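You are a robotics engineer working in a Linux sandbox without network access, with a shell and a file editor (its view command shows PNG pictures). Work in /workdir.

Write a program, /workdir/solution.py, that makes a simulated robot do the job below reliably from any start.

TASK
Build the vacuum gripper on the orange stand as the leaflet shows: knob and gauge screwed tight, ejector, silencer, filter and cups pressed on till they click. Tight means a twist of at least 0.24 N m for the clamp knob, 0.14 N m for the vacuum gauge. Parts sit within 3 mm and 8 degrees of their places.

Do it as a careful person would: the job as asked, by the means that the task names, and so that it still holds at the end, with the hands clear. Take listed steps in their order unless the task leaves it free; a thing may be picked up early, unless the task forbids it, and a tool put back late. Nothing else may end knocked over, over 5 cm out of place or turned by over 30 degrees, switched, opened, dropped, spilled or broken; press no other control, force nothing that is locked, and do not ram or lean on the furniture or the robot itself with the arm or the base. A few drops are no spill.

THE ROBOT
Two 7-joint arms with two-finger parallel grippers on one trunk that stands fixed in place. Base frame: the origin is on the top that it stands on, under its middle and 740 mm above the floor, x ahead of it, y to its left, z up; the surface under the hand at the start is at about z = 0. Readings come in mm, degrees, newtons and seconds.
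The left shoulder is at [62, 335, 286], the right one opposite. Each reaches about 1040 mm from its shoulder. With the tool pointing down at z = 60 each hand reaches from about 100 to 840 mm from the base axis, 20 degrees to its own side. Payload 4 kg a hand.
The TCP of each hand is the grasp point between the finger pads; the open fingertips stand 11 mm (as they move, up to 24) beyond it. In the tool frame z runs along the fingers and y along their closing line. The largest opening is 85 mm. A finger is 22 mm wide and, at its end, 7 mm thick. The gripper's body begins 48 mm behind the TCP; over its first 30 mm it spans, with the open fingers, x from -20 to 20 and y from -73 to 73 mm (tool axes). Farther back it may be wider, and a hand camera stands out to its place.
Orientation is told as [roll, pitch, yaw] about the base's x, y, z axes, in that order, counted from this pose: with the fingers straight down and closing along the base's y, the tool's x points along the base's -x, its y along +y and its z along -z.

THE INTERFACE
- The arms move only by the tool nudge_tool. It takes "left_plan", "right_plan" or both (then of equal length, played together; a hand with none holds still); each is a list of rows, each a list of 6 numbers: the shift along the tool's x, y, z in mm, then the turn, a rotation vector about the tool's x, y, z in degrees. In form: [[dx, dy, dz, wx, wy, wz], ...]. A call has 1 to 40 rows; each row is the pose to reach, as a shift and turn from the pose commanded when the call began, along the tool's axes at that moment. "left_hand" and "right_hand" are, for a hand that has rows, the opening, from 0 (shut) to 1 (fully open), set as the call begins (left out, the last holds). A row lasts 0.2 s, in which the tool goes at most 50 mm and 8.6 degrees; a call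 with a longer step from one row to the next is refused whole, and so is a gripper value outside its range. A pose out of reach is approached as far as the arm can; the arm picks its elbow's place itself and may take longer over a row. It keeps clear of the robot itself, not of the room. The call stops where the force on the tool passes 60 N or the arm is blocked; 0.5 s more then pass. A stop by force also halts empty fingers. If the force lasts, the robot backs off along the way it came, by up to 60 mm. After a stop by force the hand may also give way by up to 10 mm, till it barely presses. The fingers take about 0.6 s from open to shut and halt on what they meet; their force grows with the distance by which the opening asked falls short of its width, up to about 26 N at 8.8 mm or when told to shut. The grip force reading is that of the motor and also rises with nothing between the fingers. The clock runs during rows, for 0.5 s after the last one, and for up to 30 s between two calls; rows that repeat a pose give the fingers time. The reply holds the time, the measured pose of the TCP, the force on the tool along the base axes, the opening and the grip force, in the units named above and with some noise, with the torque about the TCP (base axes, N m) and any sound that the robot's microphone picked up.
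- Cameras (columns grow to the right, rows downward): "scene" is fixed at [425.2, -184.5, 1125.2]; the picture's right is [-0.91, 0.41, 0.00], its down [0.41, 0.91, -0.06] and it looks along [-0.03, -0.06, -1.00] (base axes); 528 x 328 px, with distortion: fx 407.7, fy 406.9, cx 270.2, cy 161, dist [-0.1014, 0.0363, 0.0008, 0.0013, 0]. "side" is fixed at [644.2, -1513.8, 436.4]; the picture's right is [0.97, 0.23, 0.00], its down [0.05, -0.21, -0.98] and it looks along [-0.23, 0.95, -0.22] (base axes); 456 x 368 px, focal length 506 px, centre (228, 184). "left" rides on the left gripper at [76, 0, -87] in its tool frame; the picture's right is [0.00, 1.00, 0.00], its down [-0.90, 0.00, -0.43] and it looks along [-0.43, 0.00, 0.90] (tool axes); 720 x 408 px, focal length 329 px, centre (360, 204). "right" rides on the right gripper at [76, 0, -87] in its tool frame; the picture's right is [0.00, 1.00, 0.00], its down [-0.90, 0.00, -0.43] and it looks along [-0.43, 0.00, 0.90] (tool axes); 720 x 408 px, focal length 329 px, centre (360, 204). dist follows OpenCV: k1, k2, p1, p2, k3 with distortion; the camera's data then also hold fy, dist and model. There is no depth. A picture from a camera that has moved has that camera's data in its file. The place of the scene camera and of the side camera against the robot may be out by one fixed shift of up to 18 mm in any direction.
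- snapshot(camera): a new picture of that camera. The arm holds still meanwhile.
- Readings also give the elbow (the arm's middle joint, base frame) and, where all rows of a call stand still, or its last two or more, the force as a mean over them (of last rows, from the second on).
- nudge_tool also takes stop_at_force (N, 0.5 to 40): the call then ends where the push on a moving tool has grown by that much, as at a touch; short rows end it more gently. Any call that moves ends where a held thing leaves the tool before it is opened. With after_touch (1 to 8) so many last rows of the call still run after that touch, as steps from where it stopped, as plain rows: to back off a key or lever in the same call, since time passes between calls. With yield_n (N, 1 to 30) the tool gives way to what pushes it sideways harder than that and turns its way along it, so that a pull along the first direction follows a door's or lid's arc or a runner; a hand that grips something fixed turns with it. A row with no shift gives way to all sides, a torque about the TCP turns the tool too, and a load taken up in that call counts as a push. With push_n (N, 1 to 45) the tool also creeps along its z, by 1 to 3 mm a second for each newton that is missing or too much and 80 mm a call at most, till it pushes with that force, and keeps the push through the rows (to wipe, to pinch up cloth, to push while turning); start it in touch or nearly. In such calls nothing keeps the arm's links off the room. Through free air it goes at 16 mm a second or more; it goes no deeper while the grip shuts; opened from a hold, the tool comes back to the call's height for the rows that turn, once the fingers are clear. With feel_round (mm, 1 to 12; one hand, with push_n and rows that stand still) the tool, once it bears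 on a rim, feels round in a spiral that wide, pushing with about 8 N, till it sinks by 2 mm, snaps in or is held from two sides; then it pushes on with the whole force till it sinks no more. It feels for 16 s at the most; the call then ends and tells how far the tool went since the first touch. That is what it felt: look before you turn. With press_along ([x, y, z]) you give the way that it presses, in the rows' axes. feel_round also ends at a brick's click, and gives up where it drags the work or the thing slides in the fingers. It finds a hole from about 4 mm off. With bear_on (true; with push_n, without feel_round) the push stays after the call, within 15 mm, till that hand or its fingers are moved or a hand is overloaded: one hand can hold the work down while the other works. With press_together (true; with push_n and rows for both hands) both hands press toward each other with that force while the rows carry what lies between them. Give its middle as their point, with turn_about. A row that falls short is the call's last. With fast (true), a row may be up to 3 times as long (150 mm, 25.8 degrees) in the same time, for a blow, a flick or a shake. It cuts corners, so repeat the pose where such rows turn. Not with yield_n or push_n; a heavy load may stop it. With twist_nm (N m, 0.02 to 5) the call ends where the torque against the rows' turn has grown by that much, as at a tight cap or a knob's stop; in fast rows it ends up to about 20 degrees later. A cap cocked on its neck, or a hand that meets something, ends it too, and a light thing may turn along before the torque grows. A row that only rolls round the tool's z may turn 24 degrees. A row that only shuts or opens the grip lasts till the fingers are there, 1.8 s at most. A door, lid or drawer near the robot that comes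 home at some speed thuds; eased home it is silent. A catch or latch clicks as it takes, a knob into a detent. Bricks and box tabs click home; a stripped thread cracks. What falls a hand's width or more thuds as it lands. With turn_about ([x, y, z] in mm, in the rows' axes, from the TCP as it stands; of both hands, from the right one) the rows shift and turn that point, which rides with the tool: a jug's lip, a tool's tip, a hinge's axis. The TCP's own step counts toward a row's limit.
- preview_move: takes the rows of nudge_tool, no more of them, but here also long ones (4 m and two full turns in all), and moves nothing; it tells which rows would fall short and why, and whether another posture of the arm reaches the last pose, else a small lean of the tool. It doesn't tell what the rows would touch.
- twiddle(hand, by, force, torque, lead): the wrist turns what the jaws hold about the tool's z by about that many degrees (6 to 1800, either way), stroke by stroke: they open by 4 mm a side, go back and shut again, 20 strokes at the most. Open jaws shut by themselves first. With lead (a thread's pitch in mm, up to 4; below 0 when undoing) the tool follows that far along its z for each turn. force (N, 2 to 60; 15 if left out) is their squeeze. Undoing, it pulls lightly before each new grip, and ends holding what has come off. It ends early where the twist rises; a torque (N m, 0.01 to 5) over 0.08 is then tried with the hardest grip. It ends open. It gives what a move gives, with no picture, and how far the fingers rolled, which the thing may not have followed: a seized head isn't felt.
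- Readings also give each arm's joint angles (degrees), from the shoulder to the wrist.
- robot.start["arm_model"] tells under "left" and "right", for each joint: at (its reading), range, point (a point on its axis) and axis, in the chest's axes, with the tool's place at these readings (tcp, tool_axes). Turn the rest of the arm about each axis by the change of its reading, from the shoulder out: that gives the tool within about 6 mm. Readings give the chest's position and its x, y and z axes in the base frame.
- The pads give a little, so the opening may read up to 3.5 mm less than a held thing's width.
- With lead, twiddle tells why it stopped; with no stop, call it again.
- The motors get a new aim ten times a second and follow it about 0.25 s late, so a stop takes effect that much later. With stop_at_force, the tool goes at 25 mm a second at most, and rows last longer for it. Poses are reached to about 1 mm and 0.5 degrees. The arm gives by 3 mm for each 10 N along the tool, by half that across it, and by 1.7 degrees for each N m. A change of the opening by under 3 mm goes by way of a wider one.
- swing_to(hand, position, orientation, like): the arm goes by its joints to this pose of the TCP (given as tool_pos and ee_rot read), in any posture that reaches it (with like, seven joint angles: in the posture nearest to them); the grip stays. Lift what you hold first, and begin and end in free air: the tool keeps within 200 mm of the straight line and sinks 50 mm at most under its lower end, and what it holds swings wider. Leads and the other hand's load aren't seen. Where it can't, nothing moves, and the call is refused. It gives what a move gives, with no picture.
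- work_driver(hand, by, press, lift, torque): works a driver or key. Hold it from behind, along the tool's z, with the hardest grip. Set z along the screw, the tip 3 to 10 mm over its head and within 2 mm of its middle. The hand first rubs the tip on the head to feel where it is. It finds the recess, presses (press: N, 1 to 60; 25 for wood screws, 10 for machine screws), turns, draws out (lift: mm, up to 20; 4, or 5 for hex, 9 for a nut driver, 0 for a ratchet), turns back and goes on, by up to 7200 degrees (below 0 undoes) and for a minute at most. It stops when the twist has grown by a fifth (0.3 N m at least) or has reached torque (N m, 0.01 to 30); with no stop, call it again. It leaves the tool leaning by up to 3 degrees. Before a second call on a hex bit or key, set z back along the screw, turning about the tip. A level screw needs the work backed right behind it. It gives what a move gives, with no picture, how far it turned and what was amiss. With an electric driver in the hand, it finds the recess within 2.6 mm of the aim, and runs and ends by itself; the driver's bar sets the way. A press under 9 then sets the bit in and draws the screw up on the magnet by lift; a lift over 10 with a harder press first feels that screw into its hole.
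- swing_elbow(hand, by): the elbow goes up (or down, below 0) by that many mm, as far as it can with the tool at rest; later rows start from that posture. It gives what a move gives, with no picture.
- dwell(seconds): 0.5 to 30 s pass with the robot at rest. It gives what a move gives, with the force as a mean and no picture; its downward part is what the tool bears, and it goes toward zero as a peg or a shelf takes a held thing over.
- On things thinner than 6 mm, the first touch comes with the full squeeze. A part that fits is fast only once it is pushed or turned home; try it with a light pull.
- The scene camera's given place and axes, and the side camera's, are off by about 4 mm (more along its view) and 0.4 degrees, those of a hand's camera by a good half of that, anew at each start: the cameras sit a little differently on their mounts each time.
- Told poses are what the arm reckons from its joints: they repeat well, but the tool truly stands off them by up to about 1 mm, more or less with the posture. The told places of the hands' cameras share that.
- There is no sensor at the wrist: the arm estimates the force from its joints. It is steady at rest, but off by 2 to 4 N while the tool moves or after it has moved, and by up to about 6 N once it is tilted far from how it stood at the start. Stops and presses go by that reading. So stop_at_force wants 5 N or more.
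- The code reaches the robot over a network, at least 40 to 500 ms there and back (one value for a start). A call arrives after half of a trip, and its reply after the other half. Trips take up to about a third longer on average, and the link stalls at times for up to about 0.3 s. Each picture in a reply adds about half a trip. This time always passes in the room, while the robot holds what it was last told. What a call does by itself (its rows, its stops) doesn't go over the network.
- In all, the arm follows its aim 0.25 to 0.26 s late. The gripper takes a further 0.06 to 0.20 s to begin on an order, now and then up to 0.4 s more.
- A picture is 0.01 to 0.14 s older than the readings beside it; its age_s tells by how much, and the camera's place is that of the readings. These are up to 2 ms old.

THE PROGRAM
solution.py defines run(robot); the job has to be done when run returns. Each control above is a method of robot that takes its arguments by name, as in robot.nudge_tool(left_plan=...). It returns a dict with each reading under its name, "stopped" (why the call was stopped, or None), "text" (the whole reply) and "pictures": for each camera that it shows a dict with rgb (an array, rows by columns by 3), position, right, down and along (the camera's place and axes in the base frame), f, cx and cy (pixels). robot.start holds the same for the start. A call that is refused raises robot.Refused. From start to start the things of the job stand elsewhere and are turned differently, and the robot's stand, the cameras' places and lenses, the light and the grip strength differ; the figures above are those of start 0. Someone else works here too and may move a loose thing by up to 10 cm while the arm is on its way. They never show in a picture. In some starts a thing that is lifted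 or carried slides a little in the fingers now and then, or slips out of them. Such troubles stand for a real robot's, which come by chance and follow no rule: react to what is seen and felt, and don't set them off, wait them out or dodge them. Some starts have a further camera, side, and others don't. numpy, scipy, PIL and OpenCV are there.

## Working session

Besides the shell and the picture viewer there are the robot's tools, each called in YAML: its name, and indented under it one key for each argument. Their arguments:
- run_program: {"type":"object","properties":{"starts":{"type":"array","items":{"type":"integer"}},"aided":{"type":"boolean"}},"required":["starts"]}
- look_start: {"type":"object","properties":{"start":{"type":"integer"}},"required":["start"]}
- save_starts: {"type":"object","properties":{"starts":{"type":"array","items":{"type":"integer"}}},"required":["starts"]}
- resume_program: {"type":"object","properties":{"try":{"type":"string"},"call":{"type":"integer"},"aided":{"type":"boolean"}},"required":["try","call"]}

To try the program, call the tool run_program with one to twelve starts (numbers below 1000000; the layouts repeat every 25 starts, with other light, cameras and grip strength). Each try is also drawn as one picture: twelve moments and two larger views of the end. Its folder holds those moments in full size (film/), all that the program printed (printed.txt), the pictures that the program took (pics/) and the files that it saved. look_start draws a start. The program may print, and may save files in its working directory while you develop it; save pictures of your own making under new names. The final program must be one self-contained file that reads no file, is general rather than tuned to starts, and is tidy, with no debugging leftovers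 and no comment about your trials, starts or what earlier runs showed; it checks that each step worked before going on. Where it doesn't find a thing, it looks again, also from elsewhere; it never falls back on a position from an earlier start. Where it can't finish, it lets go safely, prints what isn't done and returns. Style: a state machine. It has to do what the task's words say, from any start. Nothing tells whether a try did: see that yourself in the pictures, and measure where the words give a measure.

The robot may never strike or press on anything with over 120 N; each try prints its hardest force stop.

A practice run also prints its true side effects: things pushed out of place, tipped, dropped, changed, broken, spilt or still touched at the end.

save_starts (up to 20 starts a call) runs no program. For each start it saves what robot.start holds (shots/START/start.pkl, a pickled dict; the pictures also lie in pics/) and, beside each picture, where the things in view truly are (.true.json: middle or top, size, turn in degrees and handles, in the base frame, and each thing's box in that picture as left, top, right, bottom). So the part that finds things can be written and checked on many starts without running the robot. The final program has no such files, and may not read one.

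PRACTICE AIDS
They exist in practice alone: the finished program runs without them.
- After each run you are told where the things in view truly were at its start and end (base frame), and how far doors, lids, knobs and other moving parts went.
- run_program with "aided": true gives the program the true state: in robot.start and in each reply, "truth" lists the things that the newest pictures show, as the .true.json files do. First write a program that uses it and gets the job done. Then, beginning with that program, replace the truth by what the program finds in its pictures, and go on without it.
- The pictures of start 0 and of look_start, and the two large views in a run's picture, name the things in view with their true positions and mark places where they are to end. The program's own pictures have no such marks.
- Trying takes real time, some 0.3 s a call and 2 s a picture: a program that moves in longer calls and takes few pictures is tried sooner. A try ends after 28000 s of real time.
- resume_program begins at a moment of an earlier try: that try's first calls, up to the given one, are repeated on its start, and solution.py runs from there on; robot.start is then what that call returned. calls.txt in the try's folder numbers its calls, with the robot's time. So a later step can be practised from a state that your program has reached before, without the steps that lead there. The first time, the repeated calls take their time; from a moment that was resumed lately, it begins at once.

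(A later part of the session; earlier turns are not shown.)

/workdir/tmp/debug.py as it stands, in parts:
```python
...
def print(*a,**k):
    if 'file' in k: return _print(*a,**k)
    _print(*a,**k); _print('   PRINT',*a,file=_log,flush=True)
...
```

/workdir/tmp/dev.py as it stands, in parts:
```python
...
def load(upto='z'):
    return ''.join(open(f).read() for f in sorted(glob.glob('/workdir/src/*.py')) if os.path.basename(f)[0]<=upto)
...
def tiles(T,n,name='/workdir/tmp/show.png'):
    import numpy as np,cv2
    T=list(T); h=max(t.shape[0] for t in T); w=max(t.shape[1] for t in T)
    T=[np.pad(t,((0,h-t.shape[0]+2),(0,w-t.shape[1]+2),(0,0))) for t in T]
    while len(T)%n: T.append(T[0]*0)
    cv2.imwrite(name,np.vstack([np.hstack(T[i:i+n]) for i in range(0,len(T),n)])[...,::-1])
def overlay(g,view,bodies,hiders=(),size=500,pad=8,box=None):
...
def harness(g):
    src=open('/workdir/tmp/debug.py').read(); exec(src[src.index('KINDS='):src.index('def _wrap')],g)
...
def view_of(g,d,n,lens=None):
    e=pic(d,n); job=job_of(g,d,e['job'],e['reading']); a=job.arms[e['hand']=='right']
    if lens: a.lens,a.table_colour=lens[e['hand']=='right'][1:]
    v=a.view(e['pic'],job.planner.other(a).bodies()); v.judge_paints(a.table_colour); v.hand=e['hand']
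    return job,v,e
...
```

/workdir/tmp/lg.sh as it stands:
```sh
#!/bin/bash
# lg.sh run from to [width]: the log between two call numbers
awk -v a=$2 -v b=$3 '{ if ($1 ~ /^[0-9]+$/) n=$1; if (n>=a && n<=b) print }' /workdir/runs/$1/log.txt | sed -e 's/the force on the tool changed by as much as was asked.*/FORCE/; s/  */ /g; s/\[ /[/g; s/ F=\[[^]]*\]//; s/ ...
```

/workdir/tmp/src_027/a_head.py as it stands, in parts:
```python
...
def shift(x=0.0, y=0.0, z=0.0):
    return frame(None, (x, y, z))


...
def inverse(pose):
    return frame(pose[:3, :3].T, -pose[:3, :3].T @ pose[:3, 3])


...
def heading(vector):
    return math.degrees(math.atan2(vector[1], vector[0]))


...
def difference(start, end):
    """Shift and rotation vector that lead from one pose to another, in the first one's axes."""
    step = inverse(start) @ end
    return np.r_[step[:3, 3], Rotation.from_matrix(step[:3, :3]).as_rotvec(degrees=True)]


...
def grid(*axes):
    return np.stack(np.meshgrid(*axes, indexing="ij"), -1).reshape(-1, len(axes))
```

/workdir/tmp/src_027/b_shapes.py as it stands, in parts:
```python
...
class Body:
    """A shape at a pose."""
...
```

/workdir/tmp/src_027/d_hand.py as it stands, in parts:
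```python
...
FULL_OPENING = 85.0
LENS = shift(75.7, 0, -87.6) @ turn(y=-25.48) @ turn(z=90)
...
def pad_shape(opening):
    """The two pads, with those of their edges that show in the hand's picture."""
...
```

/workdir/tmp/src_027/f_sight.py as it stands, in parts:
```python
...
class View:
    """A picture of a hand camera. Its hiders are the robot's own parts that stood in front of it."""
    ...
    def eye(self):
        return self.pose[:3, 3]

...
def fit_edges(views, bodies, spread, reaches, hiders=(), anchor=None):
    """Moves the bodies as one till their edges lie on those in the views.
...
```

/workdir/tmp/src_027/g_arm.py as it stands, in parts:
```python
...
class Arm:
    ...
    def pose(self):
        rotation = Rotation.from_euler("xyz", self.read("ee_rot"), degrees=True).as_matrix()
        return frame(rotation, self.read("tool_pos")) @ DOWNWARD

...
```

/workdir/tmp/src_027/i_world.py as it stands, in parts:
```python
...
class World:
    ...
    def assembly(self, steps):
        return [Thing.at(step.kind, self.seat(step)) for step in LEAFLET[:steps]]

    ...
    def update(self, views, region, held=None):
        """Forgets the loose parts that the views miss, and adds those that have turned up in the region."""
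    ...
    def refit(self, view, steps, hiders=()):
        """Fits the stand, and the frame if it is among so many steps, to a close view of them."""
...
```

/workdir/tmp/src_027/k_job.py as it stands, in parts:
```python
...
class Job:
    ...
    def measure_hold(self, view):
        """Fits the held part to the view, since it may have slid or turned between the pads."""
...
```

View /workdir/runs/028_start614/film.png

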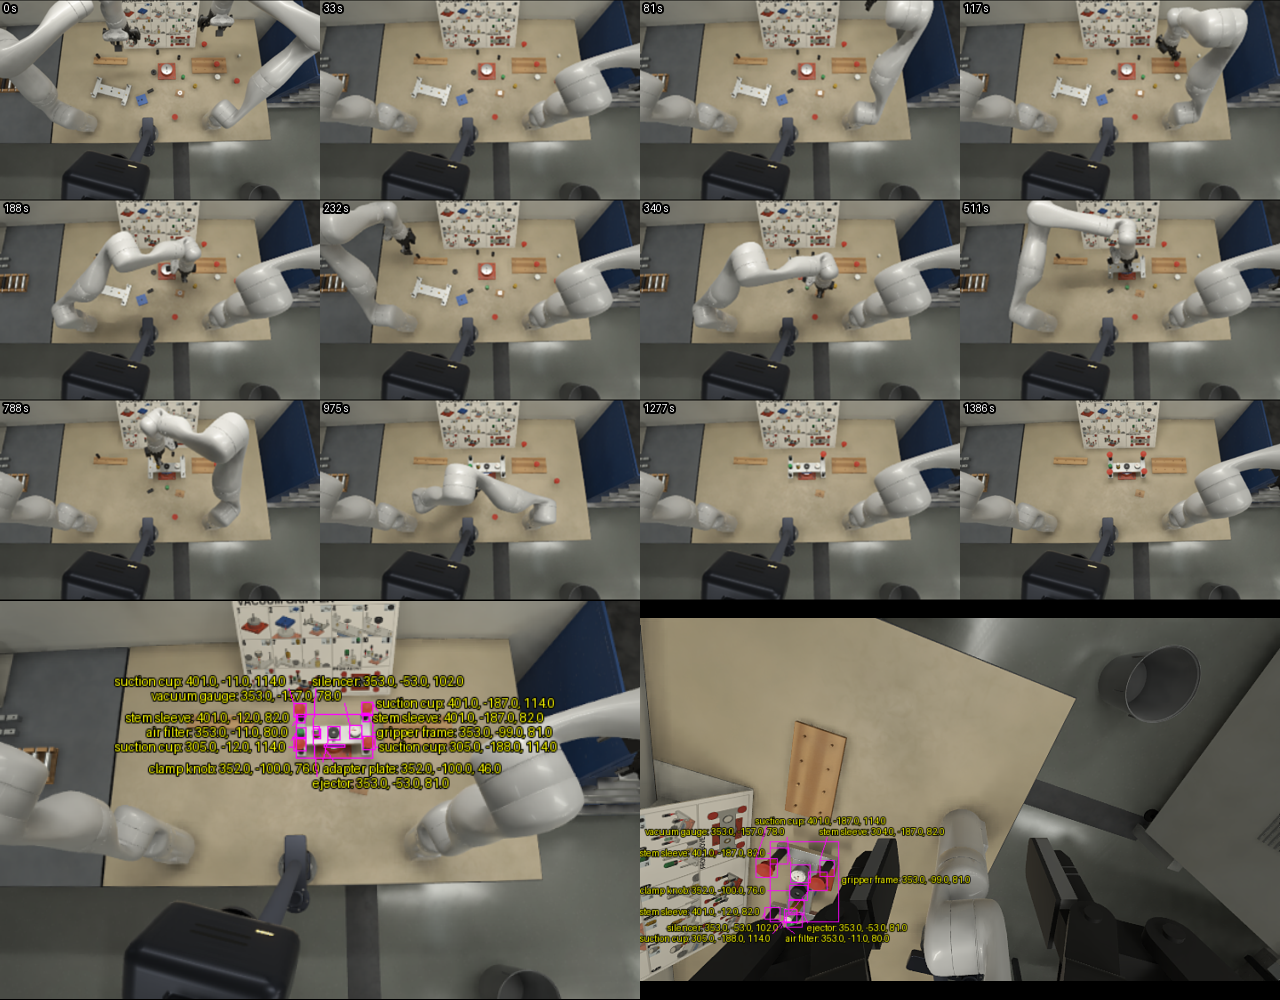

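```bash
cd /workdir && tmp/lg.sh 028_start609 190 240 240 | sed 's/ head pan.*\]//' | head -100; cat tmp/pics.py
```

```text
 190 picture 43 right verify
 measure gripper frame share 0.92 height 0.1
 PRINT The gripper frame is on.
== choose (step 2, call 190)
 plan left washer[210 -290 15]q0.76 slant 0 open 38 gap 6 -> step cpu 0.2
== approach (step 2, call 190)
 191 swing r p=[148.8 -575.2 479.9] r=[-0.1 -0.2 110.1] w=72.1 [-68. -6. 2. 80. 0. 106. 0.] 
 192 swing l p=[386.7 158.1 279.8] r=[-0.2 0.4 -106.7] w=56.3 [25. 11. -3. 100. 1. 70. -102.] 
 193 swing l p=[210.1 -290.7 109.1] r=[0.1 0.1 -105.2] w=56.3 [77. 55. 1. 56. -1. 70. -151.] 
 194 nudge l p=[210.4 -290.7 99.2] r=[0.1 0. -105.2] w=56.3 
 195 picture 44 left approach
== choose (step 2, call 195)
 plan left washer[208 -291 14]q0.76 slant 0 open 38 gap 5 -> step cpu 0.2
== grasp (step 2, call 195)
 196 nudge l {'left_hand': 0.45} p=[208.7 -291.3 86.6] r=[0.1 0. -105.2] w=38.5 
 197 nudge l {'stop_at_force': 8} p=[208.7 -291.2 37. ] r=[0.1 0. -105.2] w=38.5 
 198 nudge l {'left_hand': 0} p=[208.7 -291.3 37.3] r=[0.1 0. -105.2] w=23.4 
 199 nudge l p=[208.2 -290.6 49. ] r=[0.1 0.1 -105.2] w=23.4 
== carry (step 2, call 199)
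 200 nudge l p=[208.5 -291.1 88.9] r=[0.1 0. -105.2] w=23.4 
 201 swing l p=[260.3 -265.9 130.7] r=[0.1 0. -105.2] w=23.4 [72. 52. 2. 57. -2. 71. -145.] 
 202 swing l p=[352.2 -199.3 154.1] r=[0. 0. -105.2] w=23.4 [61. 47. 0. 63. 0. 70. -136.] 
 203 nudge l p=[352.2 -199.4 114.3] r=[0.1 0. -105.2] w=23.4 
== align (step 2, call 203)
 204 picture 45 left align
 205 nudge l p=[348.7 -203.2 109.5] r=[0.1 0. -105.2] w=23.4 
 hold [-0.9 0. -0. -0. -0. -0. ] seat [348.8 -202.2 63.9] -89.9
== insert (step 2, call 205)
 206 nudge l {'stop_at_force': 8} p=[348.8 -203.7 105.4] r=[0.1 0. -105.2] w=23.4 stopped in row 5 (left hand): FORCE
 207 picture 46 left insert
 SLID washer [-1.4 0.2 -10.1 -0. 0.6 -0. ]
 208 nudge l {'left_hand': 0.41} p=[348.6 -203.2 105.3] r=[0.1 0. -105.2] w=35.3 
 height 6.866171094112559 clicked False
== verify (step 2, call 208)
 209 nudge l p=[348.6 -203.2 133.8] r=[0.1 0. -105.2] w=35.3 
 210 nudge l {'left_hand': 0.66} p=[348.6 -203.2 133.6] r=[0.1 0. -105.2] w=56.3 
 211 picture 47 left verify
 measure washer share 0.20 height 15
 212 swing l p=[348.5 -202.4 148.2] r=[0. -0.1 -175.1] w=56.3 [61. 48. -0. 63. 0. 69. -66.] 
 213 picture 48 left verify
 measure washer share 0.25 height -0.3
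 214 swing l p=[348.6 -202.4 148.3] r=[0.1 -0.2 -35. ] w=56.3 [61. 48. -1. 63. 1. 69. 153.] 
 215 picture 49 left verify
 measure washer share 0.27 height -4.9
 TROUBLE the washer isn't at its place
 PRINT verify: the washer isn't at its place
== recover (step 2, call 215)
 216 nudge l p=[349. -202.1 168.6] r=[0.1 -0.2 -34.9] w=56.3 
== choose (step 2, call 216)
== search (step 2, call 216)
 217 nudge l {'left_hand': 1} p=[348.9 -201.9 168.3] r=[0.1 -0.2 -34.9] w=85 
 218 swing l p=[280.2 -269.9 190.4] r=[0. 0.1 -0.1] w=85 [70. 51. -0. 48. 0. 81. 110.] 
 219 picture 50 left search
 220 swing l p=[467.7 319. 130.4] r=[0.1 -0.1 141.8] w=85 [2. 26. 1. 109. -1. 45. 38.] 
 221 swing l p=[148.2 574.4 480.4] r=[0.2 0. -110.2] w=85 [-66. -6. 4. 80. 0. 106. 0.] 
 222 nudge r {'right_hand': 1} p=[148.9 -574.9 480.1] r=[-0.1 -0.2 110.1] w=84.7 
 223 swing r p=[429.7 -119.7 190. ] r=[0.1 -0.2 179.9] w=84.7 [29. 23. 0. 100. -0. 57. -30.] 
 224 picture 51 right search
 225 swing r p=[429.9 -270.3 190.3] r=[-0.1 -0.2 179.8] w=84.7 [9. 17. 0. 110. -0. 53. -9.] 
 226 picture 52 right search
 227 swing r p=[148.6 -574.2 480.2] r=[0. 0.2 109.9] w=84.7 [-68. -6. 2. 80. 0. 106. -0.] 
 228 swing l p=[394.7 211.3 129.7] r=[0.1 -0.5 83.2] w=85 [18. 21. -2. 118. 2. 41. 76.] 
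 229 swing l p=[279.6 -120.1 190.1] r=[0.1 0.2 0.1] w=85 [62. 32. -2. 85. 1. 63. 115.] 
 230 picture 53 left search
 231 swing l p=[394.7 213.7 130.2] r=[0.1 -0.3 83.3] w=85 [18. 21. -1. 118. 1. 41. 76.] 
 232 swing l p=[148.4 574.4 480. ] r=[0.1 0.2 -110. ] w=85 [-63. -6. 6. 80. 1. 106. -1.] 
 233 swing r p=[279.5 -419.9 190.1] r=[-0.1 0. -180. ] w=84.7 [-42. 1. -20. 130. 0. 49. 22.] 
 234 picture 54 right search
 235 swing r p=[279.4 30.5 190.3] r=[0.2 -0.1 180. ] w=84.7 [57. 23. -2. 101. 1. 57. -60.] 
 236 picture 55 right search
 237 swing r p=[370. -330.6 229.9] r=[0.2 -0.1 90. ] w=84.7 [2. 6. 2. 116. -0. 58. -89.] 
 238 picture 56 right search
 239 swing r p=[369.6 -89.6 229.5] r=[-0.1 -0.1 -90. ] w=84.7 [36. 16. -2. 102. 1. 61. 52.] 
 240 picture 57 right search
 stand[353 -203 40]q0.77 tray[383 -437 8]q0.85 tray[414 94 8]q0.75 rest[210 -291 7]q0.76 cup[220 -363 14]q0.87 cup[536 -445 13]q0.85 sleeve[274 17 18]q0.84 sleeve[459 -39 18]q0.84 cup[255 -590 14]q0.84 filter[418 -556 10]t90q0.81 sleeve[244
== choose (step 2, call 240)
== search (step 2, call 240)
from dev import *
import numpy as np,cv2
d=sys.argv[1]; T=[]
for n in sys.argv[2:]:
    im=pic(d,int(n))['pic']['rgb'].copy(); cv2.putText(im,n,(5,20),0,.6,(0,0,255),2); T.append(im)
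tiles(T,2)
```

```bash
cd /workdir && grep -n "step 11\|TROUBLE\|PRINT\|picture" runs/028_start614/log.txt | awk '/step 11/{f=1} f' | cut -c1-110 | head -90
```

```text
532:== choose (step 11, call 336, real 957)
534:== approach (step 11, call 336, real 957)
540: 342 picture 62 right approach
541:== choose (step 11, call 342, real 972)
543:== grasp (step 11, call 342, real 972)
548:== carry (step 11, call 346, real 978)
552:== set_down (step 11, call 349, real 994)
553: 350 picture 63 right set_down
559: 356 picture 64 right set_down
560:== choose (step 11, call 356, real 1004)
562:== approach (step 11, call 356, real 1004)
565: 359 picture 65 right approach
566:== choose (step 11, call 359, real 1009)
568:== grasp (step 11, call 359, real 1010)
573:== carry (step 11, call 363, real 1015)
576:   TROUBLE the stem sleeve has slipped out of the fingers
577:   PRINT carry: the stem sleeve has slipped out of the fingers
578:== recover (step 11, call 365, real 1019)
580:== verify (step 11, call 366, real 1020)
583: 369 picture 66 right verify
586: 371 picture 67 right verify
589: 373 picture 68 right verify
591:   TROUBLE the stem sleeve isn't at its place
592:   PRINT verify: the stem sleeve isn't at its place
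593:== recover (step 11, call 373, real 1042)
595:== choose (step 11, call 374, real 1043)
596:== search (step 11, call 374, real 1043)
599: 377 picture 69 right search
601: 379 picture 70 right search
603: 381 picture 71 right search
605: 383 picture 72 right search
611: 389 picture 73 left search
616: 394 picture 74 right search
618:== choose (step 11, call 394, real 1082)
620:== approach (step 11, call 394, real 1082)
624: 398 picture 75 right approach
625:== choose (step 11, call 398, real 1087)
627:== grasp (step 11, call 398, real 1088)
632:== carry (step 11, call 402, real 1093)
635:   TROUBLE the stem sleeve has slipped out of the fingers
636:   PRINT carry: the stem sleeve has slipped out of the fingers
637:== recover (step 11, call 404, real 1100)
638:== choose (step 11, call 404, real 1100)
639:== search (step 11, call 404, real 1100)
642: 407 picture 76 right search
644: 409 picture 77 right search
646: 411 picture 78 right search
651: 416 picture 79 left search
656: 421 picture 80 right search
661: 426 picture 81 left search
665: 430 picture 82 right search
667:== choose (step 11, call 430, real 1167)
669:== approach (step 11, call 430, real 1167)
675: 436 picture 83 left approach
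676:== choose (step 11, call 436, real 1180)
678:== grasp (step 11, call 436, real 1180)
683:== carry (step 11, call 440, real 1186)
687:== align (step 11, call 443, real 1195)
688: 444 picture 84 left align
691:== insert (step 11, call 445, real 1198)
695:== verify (step 11, call 447, real 1203)
698: 450 picture 85 left verify
700:   PRINT The stem sleeve is on.
706: 453 picture 86 left approach
720: 462 picture 87 left align
725: 465 picture 88 left insert
734: 471 picture 89 left verify
736:   PRINT The suction cup is on.
745: 477 picture 90 right approach
758: 485 picture 91 right align
763: 488 picture 92 right insert
772: 494 picture 93 right verify
774:   PRINT The suction cup is on.
781: 498 picture 94 right approach
795: 507 picture 95 right align
806: 513 picture 96 right verify
808:   PRINT The suction cup is on.
815: 517 picture 97 right approach
829: 526 picture 98 right align
840: 532 picture 99 right verify
842:   PRINT The suction cup is on.
846:   PRINT The vacuum gripper is built.
```

```bash
cd /workdir/tmp && cat dev.py; python3 pics.py 028_start614 85 89 96 99 && cp show.png show1.png && python3 pics.py 028_start609 43 45 46 47 48 51
```

```text
import sys,pickle,glob,time,os
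sys.path.insert(0,'/workdir/tmp')
def load(upto='z'):
    return ''.join(open(f).read() for f in sorted(glob.glob('/workdir/src/*.py')) if os.path.basename(f)[0]<=upto)
def start(s): return pickle.load(open(f'/workdir/shots/{s}/start.pkl','rb'))
def tiles(T,n,name='/workdir/tmp/show.png'):
    import numpy as np,cv2
    T=list(T); h=max(t.shape[0] for t in T); w=max(t.shape[1] for t in T)
    T=[np.pad(t,((0,h-t.shape[0]+2),(0,w-t.shape[1]+2),(0,0))) for t in T]
    while len(T)%n: T.append(T[0]*0)
    cv2.imwrite(name,np.vstack([np.hstack(T[i:i+n]) for i in range(0,len(T),n)])[...,::-1])
def overlay(g,view,bodies,hiders=(),size=500,pad=8,box=None):
    import numpy as np,cv2
    P=[]
    for b in bodies:
        e=b.shape.edges(g['carry'](g['inverse'](b.pose),view.eye)); P.append(g['carry'](b.pose,e[:,:3]))
    P=np.vstack(P); P=P[view.shows(P,[*bodies,*hiders])]; uv=view.project(P)
    if len(uv)==0: return np.zeros((10,10,3),np.uint8)
    lo=np.maximum(uv.min(0).astype(int)-pad,0); hi=uv.max(0).astype(int)+pad+1
    if box: lo,hi=np.array(box[:2]),np.array(box[2:])
    im=view.rgb[lo[1]:hi[1],lo[0]:hi[0]]; k=size/max(im.shape[:2])
    im=cv2.resize(im,None,fx=k,fy=k,interpolation=cv2.INTER_CUBIC)
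    for a in (uv-lo+.5)*k-.5: cv2.circle(im,tuple(np.round(a).astype(int)),1,(0,255,255),-1)
    return im
def mkview(g,pic,pos,lens,width=85.0):
    import numpy as np
    tool=g['frame'](np.array([pic['right'],pic['down'],pic['along']]).T@g['LENS'][:3,:3].T,pos)
    v=g['View'](pic,tool@lens,[g['Body'](g['finger_shape'](min(width,85)),tool)]); v.tool=tool
    return v
def ortho(v,c,half,z,res=0.5,yaw=0):
    import numpy as np,cv2
    a=np.arange(-half[0],half[0],res); b=np.arange(-half[1],half[1],res)
    X,Y=np.meshgrid(a,-b); co,si=np.cos(np.radians(yaw)),np.sin(np.radians(yaw))
    P=np.stack([c[0]+co*X-si*Y,c[1]+si*X+co*Y,0*X+z],-1)
    im=cv2.remap(v.rgb,v.project(P).astype(np.float32),None,cv2.INTER_CUBIC)
    for t in np.arange(-400,401,20):
        u=int(round((t+half[0])/res)); w=int(round((half[1]-t)/res))
        if 0<=u<im.shape[1]: im[:6,u]=255; im[-6:,u]=255; cv2.putText(im,str(t),(u-10,18),0,.33,(0,0,255),1)
        if 0<=w<im.shape[0]: im[w,:6]=255; im[w,-6:]=255; cv2.putText(im,str(t),(8,w+4),0,.33,(0,0,255),1)
    return im
def logs(run):
    out={}
    for d in sorted(glob.glob(f'/workdir/runs/{run}_start*')):
        if os.path.exists(d+'/log.pkl'): out[int(d.split('start')[1])]=pickle.load(open(d+'/log.pkl','rb'))
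    return out
class FakeRobot:
    class Refused(Exception): pass
    def __init__(s,start): s.start=start
def mkviews(g,L,cal=2):
    link=g['Link'](FakeRobot(L['start'])); arms={h:g['Arm'](link,h) for h in ('left','right')}; V=[]
    for h,a in arms.items():
        a.lens=g['calibrate_lens']([L['start']['pictures'][h]]+[e['pic'] for e in L['log'] if e['hand']==h][:cal-1])
    for e in L['log']:
        link.reading=e['reading']; a=arms[e['hand']]; o=arms['left' if e['hand']=='right' else 'right']
        v=a.view(e['pic'],o.bodies()); v.hand=e['hand']
        if a.table_colour is None: a.table_colour=v.table_colour()
        v.judge_paints(a.table_colour); V.append(v)
    return arms,V
def harness(g):
    src=open('/workdir/tmp/debug.py').read(); exec(src[src.index('KINDS='):src.index('def _wrap')],g)
def folder(d): return d if d.startswith('/') else f'/workdir/runs/{d}'
def job_of(g,d,frozen=None,reading=None):
    job=g['Job'](FakeRobot(pickle.load(open(folder(d)+'/first.pkl','rb'))))
    if frozen: g['thaw'](job,frozen)
    if reading: job.link.reading=reading
    return job
def pic(d,n): return pickle.load(open(f'{folder(d)}/p{n:03d}.pkl','rb'))
def view_of(g,d,n,lens=None):
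    e=pic(d,n); job=job_of(g,d,e['job'],e['reading']); a=job.arms[e['hand']=='right']
    if lens: a.lens,a.table_colour=lens[e['hand']=='right'][1:]
    v=a.view(e['pic'],job.planner.other(a).bodies()); v.judge_paints(a.table_colour); v.hand=e['hand']
    return job,v,e
def survey_views(g,d):
    f=sorted(glob.glob(folder(d)+'/s*_choose.pkl'))[0]; J=pickle.load(open(f,'rb'))['job']; V=[]; n=1
    while os.path.exists(f'{folder(d)}/p{n:03d}.pkl') and pic(d,n)['state']=='survey': V.append(view_of(g,d,n,J['arms'])[1]); n+=1
    return job_of(g,d,J),V
def crops(V,P,r=45,size=200):
    import numpy as np,cv2
    T=[]
    for i,v in enumerate(V):
        u=v.project(np.array(P,float))
        if v.contains(u,-10):
            k=r*v.focal/np.linalg.norm(v.eye-P); M=np.array([[2*k/size,0,u[0]-k],[0,2*k/size,u[1]-k]])
            im=cv2.warpAffine(v.rgb,M,(size,size),flags=cv2.INTER_CUBIC|cv2.WARP_INVERSE_MAP); cv2.putText(im,str(i+1),(3,12),0,.4,(0,0,255),1); T.append(im)
    return T
```

View /workdir/tmp/show1.png

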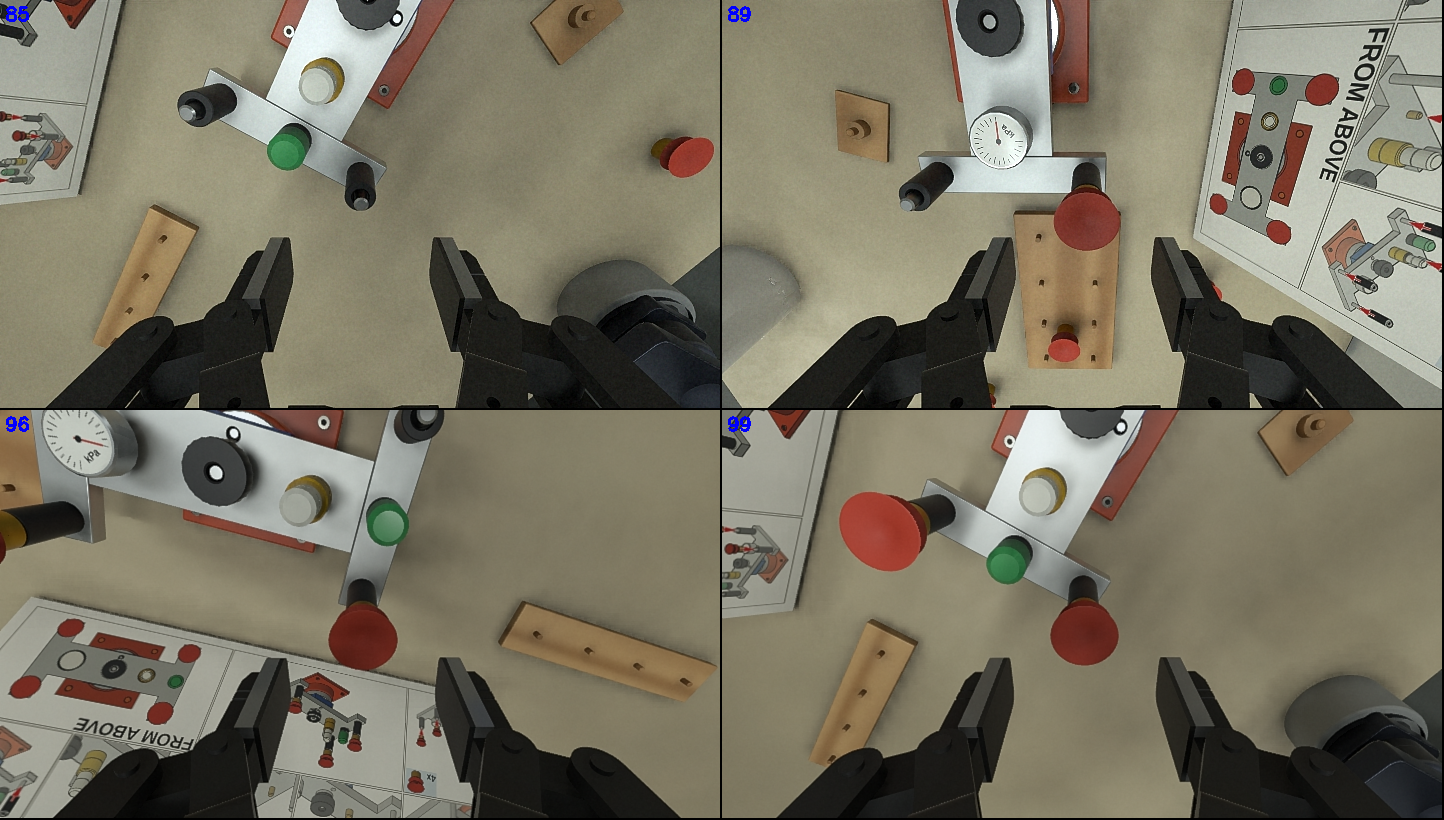

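View /workdir/tmp/show.png

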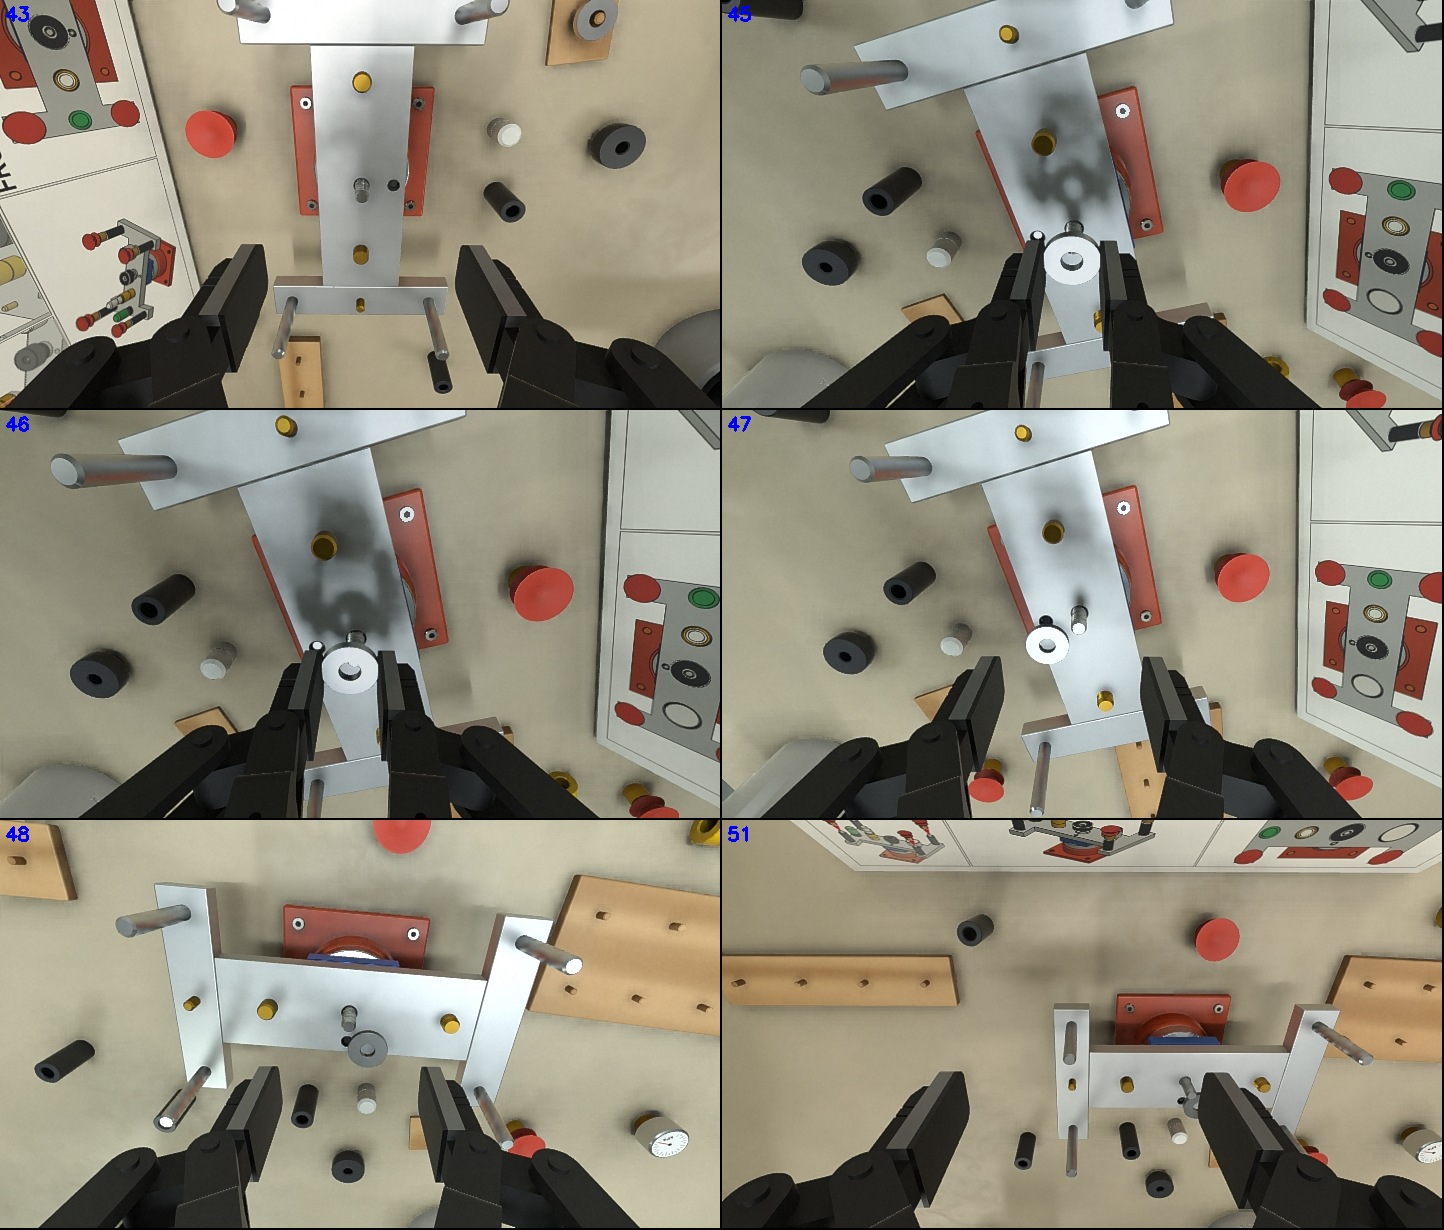

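```bash
cd /workdir/tmp && cat > t_609.py <<'E'
from dev import *
import numpy as np
np.set_printoptions(suppress=True,precision=2,linewidth=200)
g={}; exec(load(),g); harness(g); globals().update({k:v for k,v in g.items() if not k.startswith('__')})
job,v,e=view_of(g,'028_start609',45)
w=job.world
print('before',w.stand.pose[:3,3],heading(w.stand.pose[:,0]),w.frame_pose[:3,3],heading(w.frame_pose[:,0]))
print('lens',difference(LENS,job.arms[0].lens),difference(LENS,job.arms[1].lens))
T=[overlay(g,v,[w.stand,*w.assembly(2)],box=(100,0,500,400),size=620)]
job.measure_hold(v); print(difference(job.plan.hold,job.hold))
w.refit(v,2,[job.held])
print('after',w.stand.pose[:3,3],heading(w.stand.pose[:,0]),w.frame_pose[:3,3],heading(w.frame_pose[:,0]))
T.append(overlay(g,v,[w.stand,*w.assembly(2),job.held],box=(100,0,500,400),size=620))
job,v,e=view_of(g,'028_start609',46)
T.append(overlay(g,v,[*job.world.assembly(2),job.held],box=(290,190,410,310),size=620))
job.measure_hold(v); print(difference(job.plan.hold,job.hold))
T.append(overlay(g,v,[job.held],box=(290,190,410,310),size=620))
tiles(T,2)
for n in (47,48,49):
    job,v,e=view_of(g,'028_start609',n); job.world.refit(v,3); print(n,job.world.frame_pose[:3,3],heading(job.world.frame_pose[:,0]))
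E
OMP_NUM_THREADS=1 python3 t_609.py
```

```text
before [ 352.17 -199.61   -0.19] -90.07705978890135 [ 352.46 -200.01   53.  ] -89.96599589392954
lens [ 2.14 -1.52 -0.28  0.03  0.05 -0.14] [-0.85  1.13  1.69 -0.1   0.07 -0.3 ]
[-0.86  0.05 -0.02 -0.   -0.   -0.  ]
after [ 348.82 -202.16   -0.15] -89.85936724910172 [ 349.75 -202.2    48.96] -89.86981777836023
[ -1.42   0.24 -10.14  -0.     0.59  -0.  ]
47 [ 349.74 -202.12   48.8 ] -89.8852727221101
48 [ 349.25 -198.06   48.76] -89.76693820392565
49 [ 352.84 -202.55   49.63] -89.52730593309872
```

View /workdir/tmp/show.png

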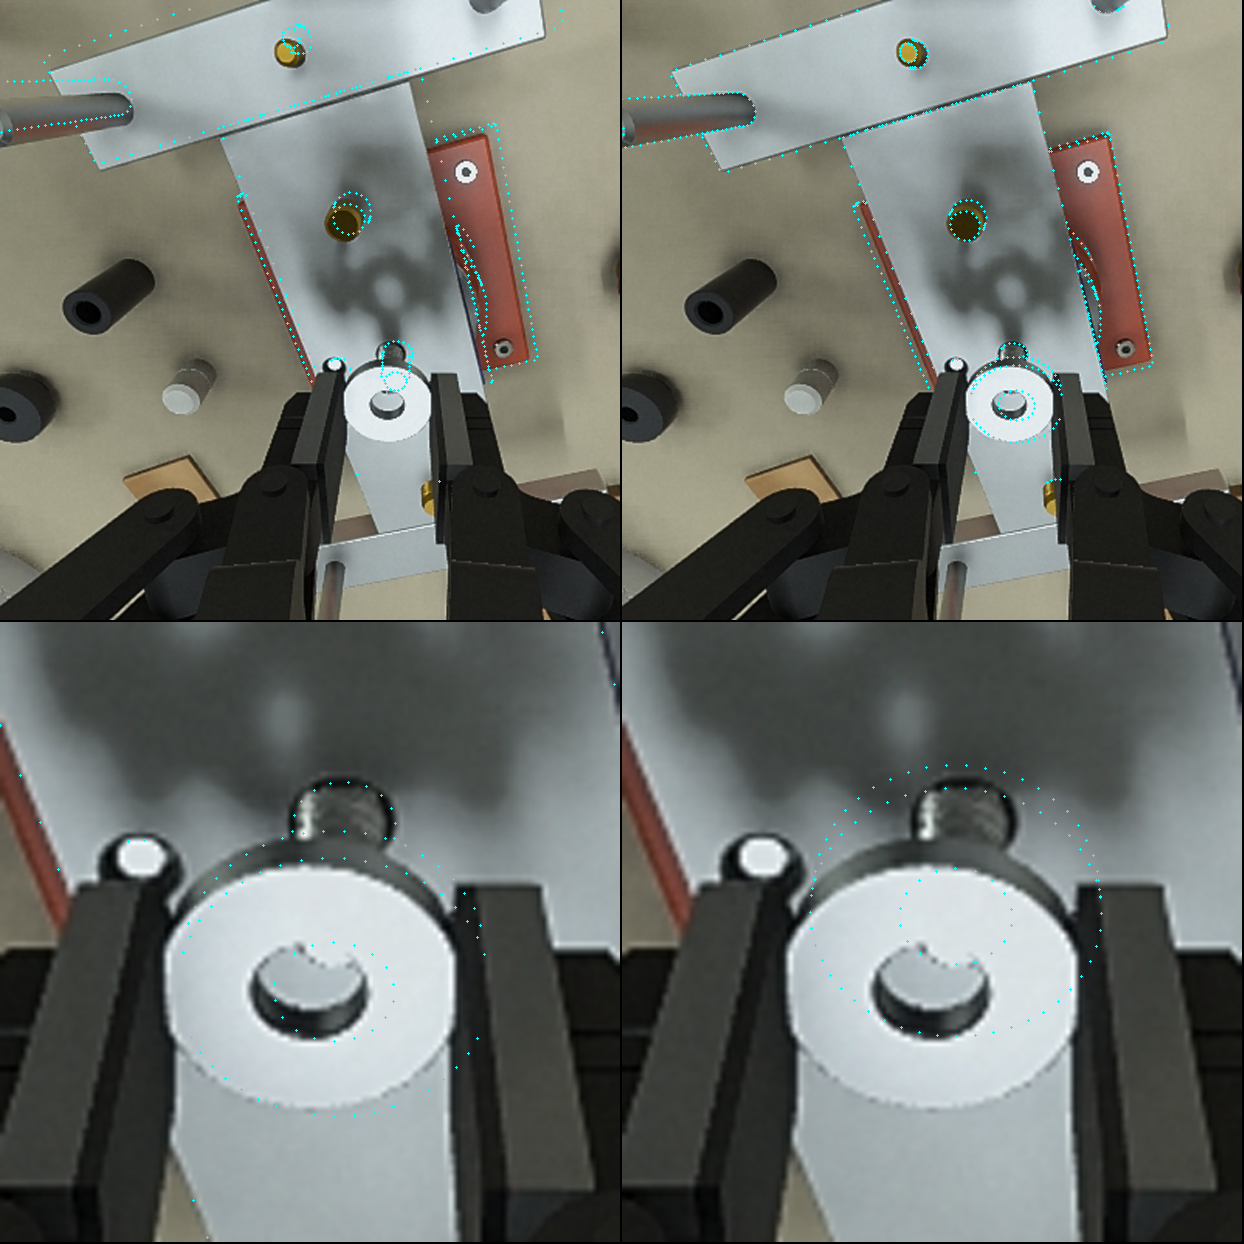

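```bash
cd /workdir/tmp && cat > t_cal3.py <<'E'
from dev import *
import numpy as np
np.set_printoptions(suppress=True,precision=2,linewidth=200)
g={}; exec(load(),g); harness(g); globals().update({k:v for k,v in g.items() if not k.startswith('__')})
pads=Body(pad_shape(FULL_OPENING),np.eye(4))
def fit(P,guess=np.eye(4),reaches=(16,12,8,6,4,3,2,2,1.5)):
    move,share=fit_edges([View(p,LENS) for p in P],[Body(pads.shape,guess)],(2.5,2.5,5,.2,.2,.2),reaches,anchor=guess@LENS)
    return inverse(move@guess)@LENS,share
def opened(d,h):
    out=[]
    for f in sorted(glob.glob(d+'/p*.pkl')):
        e=pickle.load(open(f,'rb'))
        if e['state']!='survey': break
        if e['hand']==h: out.append(e['pic'])
    return out
if __name__=='__main__':
  for d in sorted(glob.glob('/workdir/runs/02[278]_start*')):
    if not os.path.exists(d+'/first.pkl'): continue
    st=pickle.load(open(d+'/first.pkl','rb'))
    for h in ('left','right'):
        P=[st['pictures'][h]]+opened(d,h)
        a,sa=fit(P[:2]); 
        fits=[fit(P[:2],LENS@shift(*o)@inverse(LENS),(6,4,3,2,2,1.5)) for o in grid((-3,0,3),(-3,0,3),(-4,0,4))]
        b,sb=max(fits,key=lambda f:f[1]); c,sc=fit(P,LENS@inverse(b),(3,2,2,1.5))
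        dd=np.linalg.norm(difference(a,b)[:3]); d2=np.linalg.norm(difference(b,c)[:3])
        if dd>0.5 or d2>0.5: print(d[-12:],h,len(P),difference(LENS,a)[:3],round(sa,2),'| multi',difference(LENS,b)[:3],round(sb,2),'| all',difference(LENS,c)[:3],round(sc,2),flush=True)
        else: print('.',round(sa,2),end=' ')
E
time OMP_NUM_THREADS=1 python3 t_cal3.py
```

```text
. 0.98 . 0.99 . 0.98 . 0.96 . 1.0 . 0.96 . 0.99 . 0.98 . 0.97 . 0.98 . 0.99 . 0.94 . 0.98 . 0.98 . 0.97 . 0.97 . 0.96 . 0.95 . 0.98 . 0.97 . 1.0 . 0.95 . 0.97 . 0.99 . 0.99 . 0.97 . 0.98 . 0.99 . 0.98 . 0.94 . 0.97 . 0.98 . 0.97 . 0.98 . 0.97 . 0.99 . 0.99 . 0.99 . 0.99 . 0.98 . 0.99 . 0.99 . 0.99 . 0.98 . 0.99 . 0.99 . 0.98 . 0.99 . 0.99 . 0.98 . 0.98 . 1.0 028_start609 left 7 [ 2.14 -1.52 -0.28] 0.46 | multi [ 4.22 -2.13 -5.21] 0.99 | all [ 4.13 -2.09 -5.23] 0.98
. 0.99 . 0.99 . 0.99 . 0.98 . 0.98 . 0.98 . 0.99 . 0.99 . 1.0 . 0.98 . 0.98 . 0.99 . 0.99 . 1.0 . 0.96 . 0.98 . 0.95 . 0.97 . 0.98 
real	0m55.121s
user	0m47.853s
sys	0m5.660s
```

```bash
cd /workdir && grep -n "plan \|TROUBLE\|picture.*approach\|plate\[" runs/028_start608/log.txt | sed -e 's/stand\[.*rest\[[^ ]* [^ ]* [^ ]*//' | awk '{ if (length($0)>200) { n=match($0,/plate\[[^]]*\][^ ]*/); print "   found", substr($0,RSTART,RLENGTH)} else print }' | cut -c1-130 | awk '/plate/{f=1} f' | head -70
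```

```text
   found plate[ 201 -378    6]q0.91
   found plate[ 200 -378    6]q0.89
74:   plan left gauge[ 311 -253   14]q0.73 slant 0 open 47 gap 10 -> [ 410.  -200.     0.1] cpu 1.4
81:  74 picture 25 left approach
83:   plan left gauge[ 311 -253   14]q0.69 slant 0 open 47 gap 10 -> [ 410.  -200.     0.1] cpu 0.9
102:   plan left sleeve[ 270 -183   26]q0.69 slant 0 open 32 gap 10 -> [ 110.  -120.     0.1] cpu 1.3
107:  92 picture 28 left approach
109:   plan left sleeve[ 270 -182   26]q0.81 slant 0 open 32 gap 10 -> [ 110.  -120.     0.1] cpu 0.4
128:   plan left cup[  97 -241   13]q0.87 slant 30 open 46 gap 7 -> [210.   20.    0.1] cpu 5.6
132: 109 picture 31 left approach
134:   plan left cup[  96 -241   13]q0.81 slant 30 open 46 gap 7 -> [210.   20.    0.1] cpu 3.5
153:   plan left plate[ 200 -378    6]q0.89 slant 30 open 68 gap 10 -> [ 470. -400.    0.] cpu 4.5
159: 128 picture 34 left approach
161:   plan left plate[ 200 -378    5]q0.79 slant 30 open 68 gap 10 -> [ 470. -400.    0.] cpu 4.8
169:   TROUBLE the adapter plate has slipped out of the fingers
   found plate[ 201 -379    6]q0.92
188:   plan left plate[ 201 -379    6]q0.92 slant 30 open 68 gap 10 -> [ 470. -400.    0.] cpu 4.6
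195: 151 picture 39 left approach
197:   plan left plate[ 201 -379    6]q0.84 slant 30 open 68 gap 10 -> [ 470. -400.    0.] cpu 4.1
206:   TROUBLE the adapter plate has slipped out of the fingers
   found plate[ 295 -401   16]q0.55
225:   plan right plate[ 295 -401   16]q0.55 slant 15 open 68 gap 10 -> [ 470. -400.    0.] cpu 4.0
230: 173 picture 44 right approach
231:   TROUBLE the adapter plate isn't as it was
   found plate[ 298 -401   16]q0.59
246:   plan right plate[ 298 -401   16]q0.59 slant 30 open 68 gap 10 -> [ 470. -400.    0.] cpu 4.2
251: 185 picture 48 right approach
252:   TROUBLE the adapter plate isn't as it was
   found plate[ 298 -401   16]q0.58
267:   plan left plate[ 298 -401   16]q0.58 slant 15 open 68 gap 10 -> [ 450. -360.    0.] cpu 4.1
274: 199 picture 52 left approach
275:   TROUBLE the adapter plate isn't as it was
   found plate[ 298 -401   16]q0.59
291:   plan right plate[ 298 -401   16]q0.59 slant 30 open 68 gap 10 -> [ 470. -400.    0.] cpu 4.5
296: 212 picture 56 right approach
297:   TROUBLE the adapter plate isn't as it was
   found plate[ 298 -401   16]q0.54
312:   plan right plate[ 298 -401   16]q0.54 slant 15 open 68 gap 10 -> [ 470. -400.    0.] cpu 4.2
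317: 224 picture 60 right approach
318:   TROUBLE the adapter plate isn't as it was
   found plate[ 298 -402   16]q0.60
333:   plan left plate[ 298 -402   16]q0.60 slant 30 open 68 gap 10 -> [ 470. -400.    0.] cpu 4.3
339: 237 picture 64 left approach
340:   TROUBLE the adapter plate isn't as it was
   found plate[ 298 -402   16]q0.59
356:   plan right plate[ 298 -402   16]q0.59 slant 40 open 68 gap 10 -> [ 470. -400.    0.] cpu 4.2
361: 250 picture 68 right approach
362:   TROUBLE the adapter plate isn't as it was
   found plate[ 298 -402   16]q0.62
377:   plan left plate[ 298 -402   16]q0.62 slant 50 open 68 gap 10 -> [ 470. -400.    0.] cpu 4.3
383: 263 picture 72 left approach
385:   plan left plate[ 297 -402   16]q0.62 slant 50 open 68 gap 9 -> [ 470. -400.    0.] cpu 4.1
406:   plan right plate[ 469 -399    6]q0.92 slant 0 open 68 gap 10 -> step cpu 3.7
415: 286 picture 75 right approach
417:   plan right plate[ 470 -399    6]q0.90 slant 0 open 68 gap 10 -> step cpu 3.8
443:   plan right frame[166 146  30]q0.92 slant 0 open 66 gap 10 -> step cpu 3.4
447: 303 picture 78 right approach
449:   plan right frame[166 146  30]q0.94 slant 0 open 66 gap 10 -> step cpu 3.0
477:   plan left washer[ 207 -283   15]q0.81 slant 0 open 38 gap 5 -> step cpu 0.2
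484: 326 picture 82 left approach
486:   plan left washer[ 207 -284   15]q0.80 slant 0 open 38 gap 5 -> step cpu 0.2
512:   plan left knob[ 178 -172    8]q0.89 slant 0 open 46 gap 10 -> step cpu 0.2
516: 344 picture 85 left approach
518:   plan left knob[ 178 -172    8]q0.83 slant 0 open 46 gap 10 -> step cpu 0.2
548:   plan left gauge[ 411 -201   13]q0.77 slant 0 open 47 gap 10 -> step cpu 0.3
552: 365 picture 88 left approach
554:   plan left gauge[ 410 -199   13]q0.71 slant 0 open 47 gap 10 -> step cpu 0.3
584:   plan left ejector[124 -33  17]q0.90 slant 0 open 30 gap 1 -> step cpu 0.2
589: 387 picture 91 left approach
591:   plan left ejector[124 -33  18]q0.86 slant 0 open 30 gap 1 -> step cpu 0.2
```

```bash
cd /workdir && grep -B12 -A22 "fell short of its pose" runs/028_start607/log.txt | sed -e 's/ head pan.*\]//; s/  */ /g; s/ F=\[[^]]*\]//' | cut -c1-260 | head -42
```

```text
== choose (step 0, call 102, real 301)
 plan left cup[ 452 -144 14]q0.92 slant 0 open 46 gap 10 -> [270. 20. 0.1] cpu 1.0
== grasp (step 0, call 102, real 302)
 103 t=288/2.2 nudge l {'left_hand': 0.54} p=[ 451.8 -143.9 81.7] r=[-0.1 0.2 14.9] w=46.8 
 104 t=291/2.0 nudge l {'stop_at_force': 8.0} p=[ 452. -144. 30.8] r=[-0.1 0.2 14.9] w=46.4 
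 105 t=293/1.4 nudge l {'left_hand': 0.0} p=[ 452.1 -144.1 31.3] r=[-0.1 0.2 14.9] w=30.8 
 106 t=294/1.0 nudge l p=[ 452.6 -144.5 43.8] r=[-0.1 0.2 14.9] w=30.8 
== carry (step 0, call 106, real 309)
 107 t=296/1.4 nudge l p=[ 451.8 -143.9 93.4] r=[-0.1 0.2 14.9] w=30.8 
 108 t=299/2.5 swing l p=[269.6 20. 106.7] r=[-0.2 0.1 14.9] w=30.8 [ 54. 26. -2. 117. 1. 38. 108.] 
 109 t=300/1.9 nudge l p=[271.1 17. 86.6] r=[-0.3 0.1 14.9] w=30.4 
 110 t=302/1.3 nudge l p=[272.2 13.4 81.8] r=[-0.6 -0.5 14.9] w=29.6 
 TROUBLE the left hand fell short of its pose
 PRINT carry: the left hand fell short of its pose
== recover (step 0, call 110, real 316)
 111 t=303/1.5 nudge l p=[269.2 23.2 86.2] r=[ 0.4 -0.1 15. ] w=29.6 
== carry (step 0, call 111, real 319)
 112 t=305/1.2 nudge l p=[270. 22.5 96.1] r=[ 0.3 -0.1 15. ] w=29.2 
 113 t=309/3.0 swing l p=[270.5 20.2 106. ] r=[ 0. -0.1 74.9] w=29.2 [ 56. 26. 1. 117. -1. 38. 50.] 
 114 t=310/1.0 nudge l p=[269.8 20.7 76.7] r=[ 0. -0.1 74.9] w=29.2 
== set_down (step 0, call 114, real 325)
 115 picture 26 left set_down
 SLID suction cup [-1.3 -0. 0. 0. 7. 0. ]
 116 t=314/2.6 nudge l p=[270.5 20.6 45.6] r=[ 0.1 7.1 74.9] w=29.2 
 117 t=315/1.7 nudge l {'stop_at_force': 6} p=[270.3 20.9 39.9] r=[ 0.1 7. 74.9] w=29.2 stopped in row 4 (left hand): the force on the tool changed by as much as was asked; the commanded pose now lies on the row's line, as far along as the tool got
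 118 t=316/1.6 nudge l {'left_hand': 0.51} p=[270.3 21. 39.8] r=[ 0.1 7. 74.9] w=43.3 
 119 t=318/1.0 nudge l p=[269.9 21.5 65. ] r=[ 0.1 7.1 74.8] w=43.3 
 120 t=319/0.9 nudge l {'left_hand': 0.66} p=[270.2 21.6 93.8] r=[ 0. 7.1 74.9] w=56.2 
 121 picture 27 left set_down
 TROUBLE the suction cup isn't as it was
 PRINT set_down: the suction cup isn't as it was
== recover (step 0, call 121, real 341)
 122 t=321/1.0 nudge l p=[270.3 21.3 123.8] r=[ 0. 7.1 74.9] w=56.2 
== choose (step 0, call 122, real 342)
== search (step 0, call 122, real 342)
 123 t=323/1.0 nudge l {'left_hand': 1.0} p=[270.3 21.2 123.6] r=[ 0.1 7.1 74.9] w=85.0 
```

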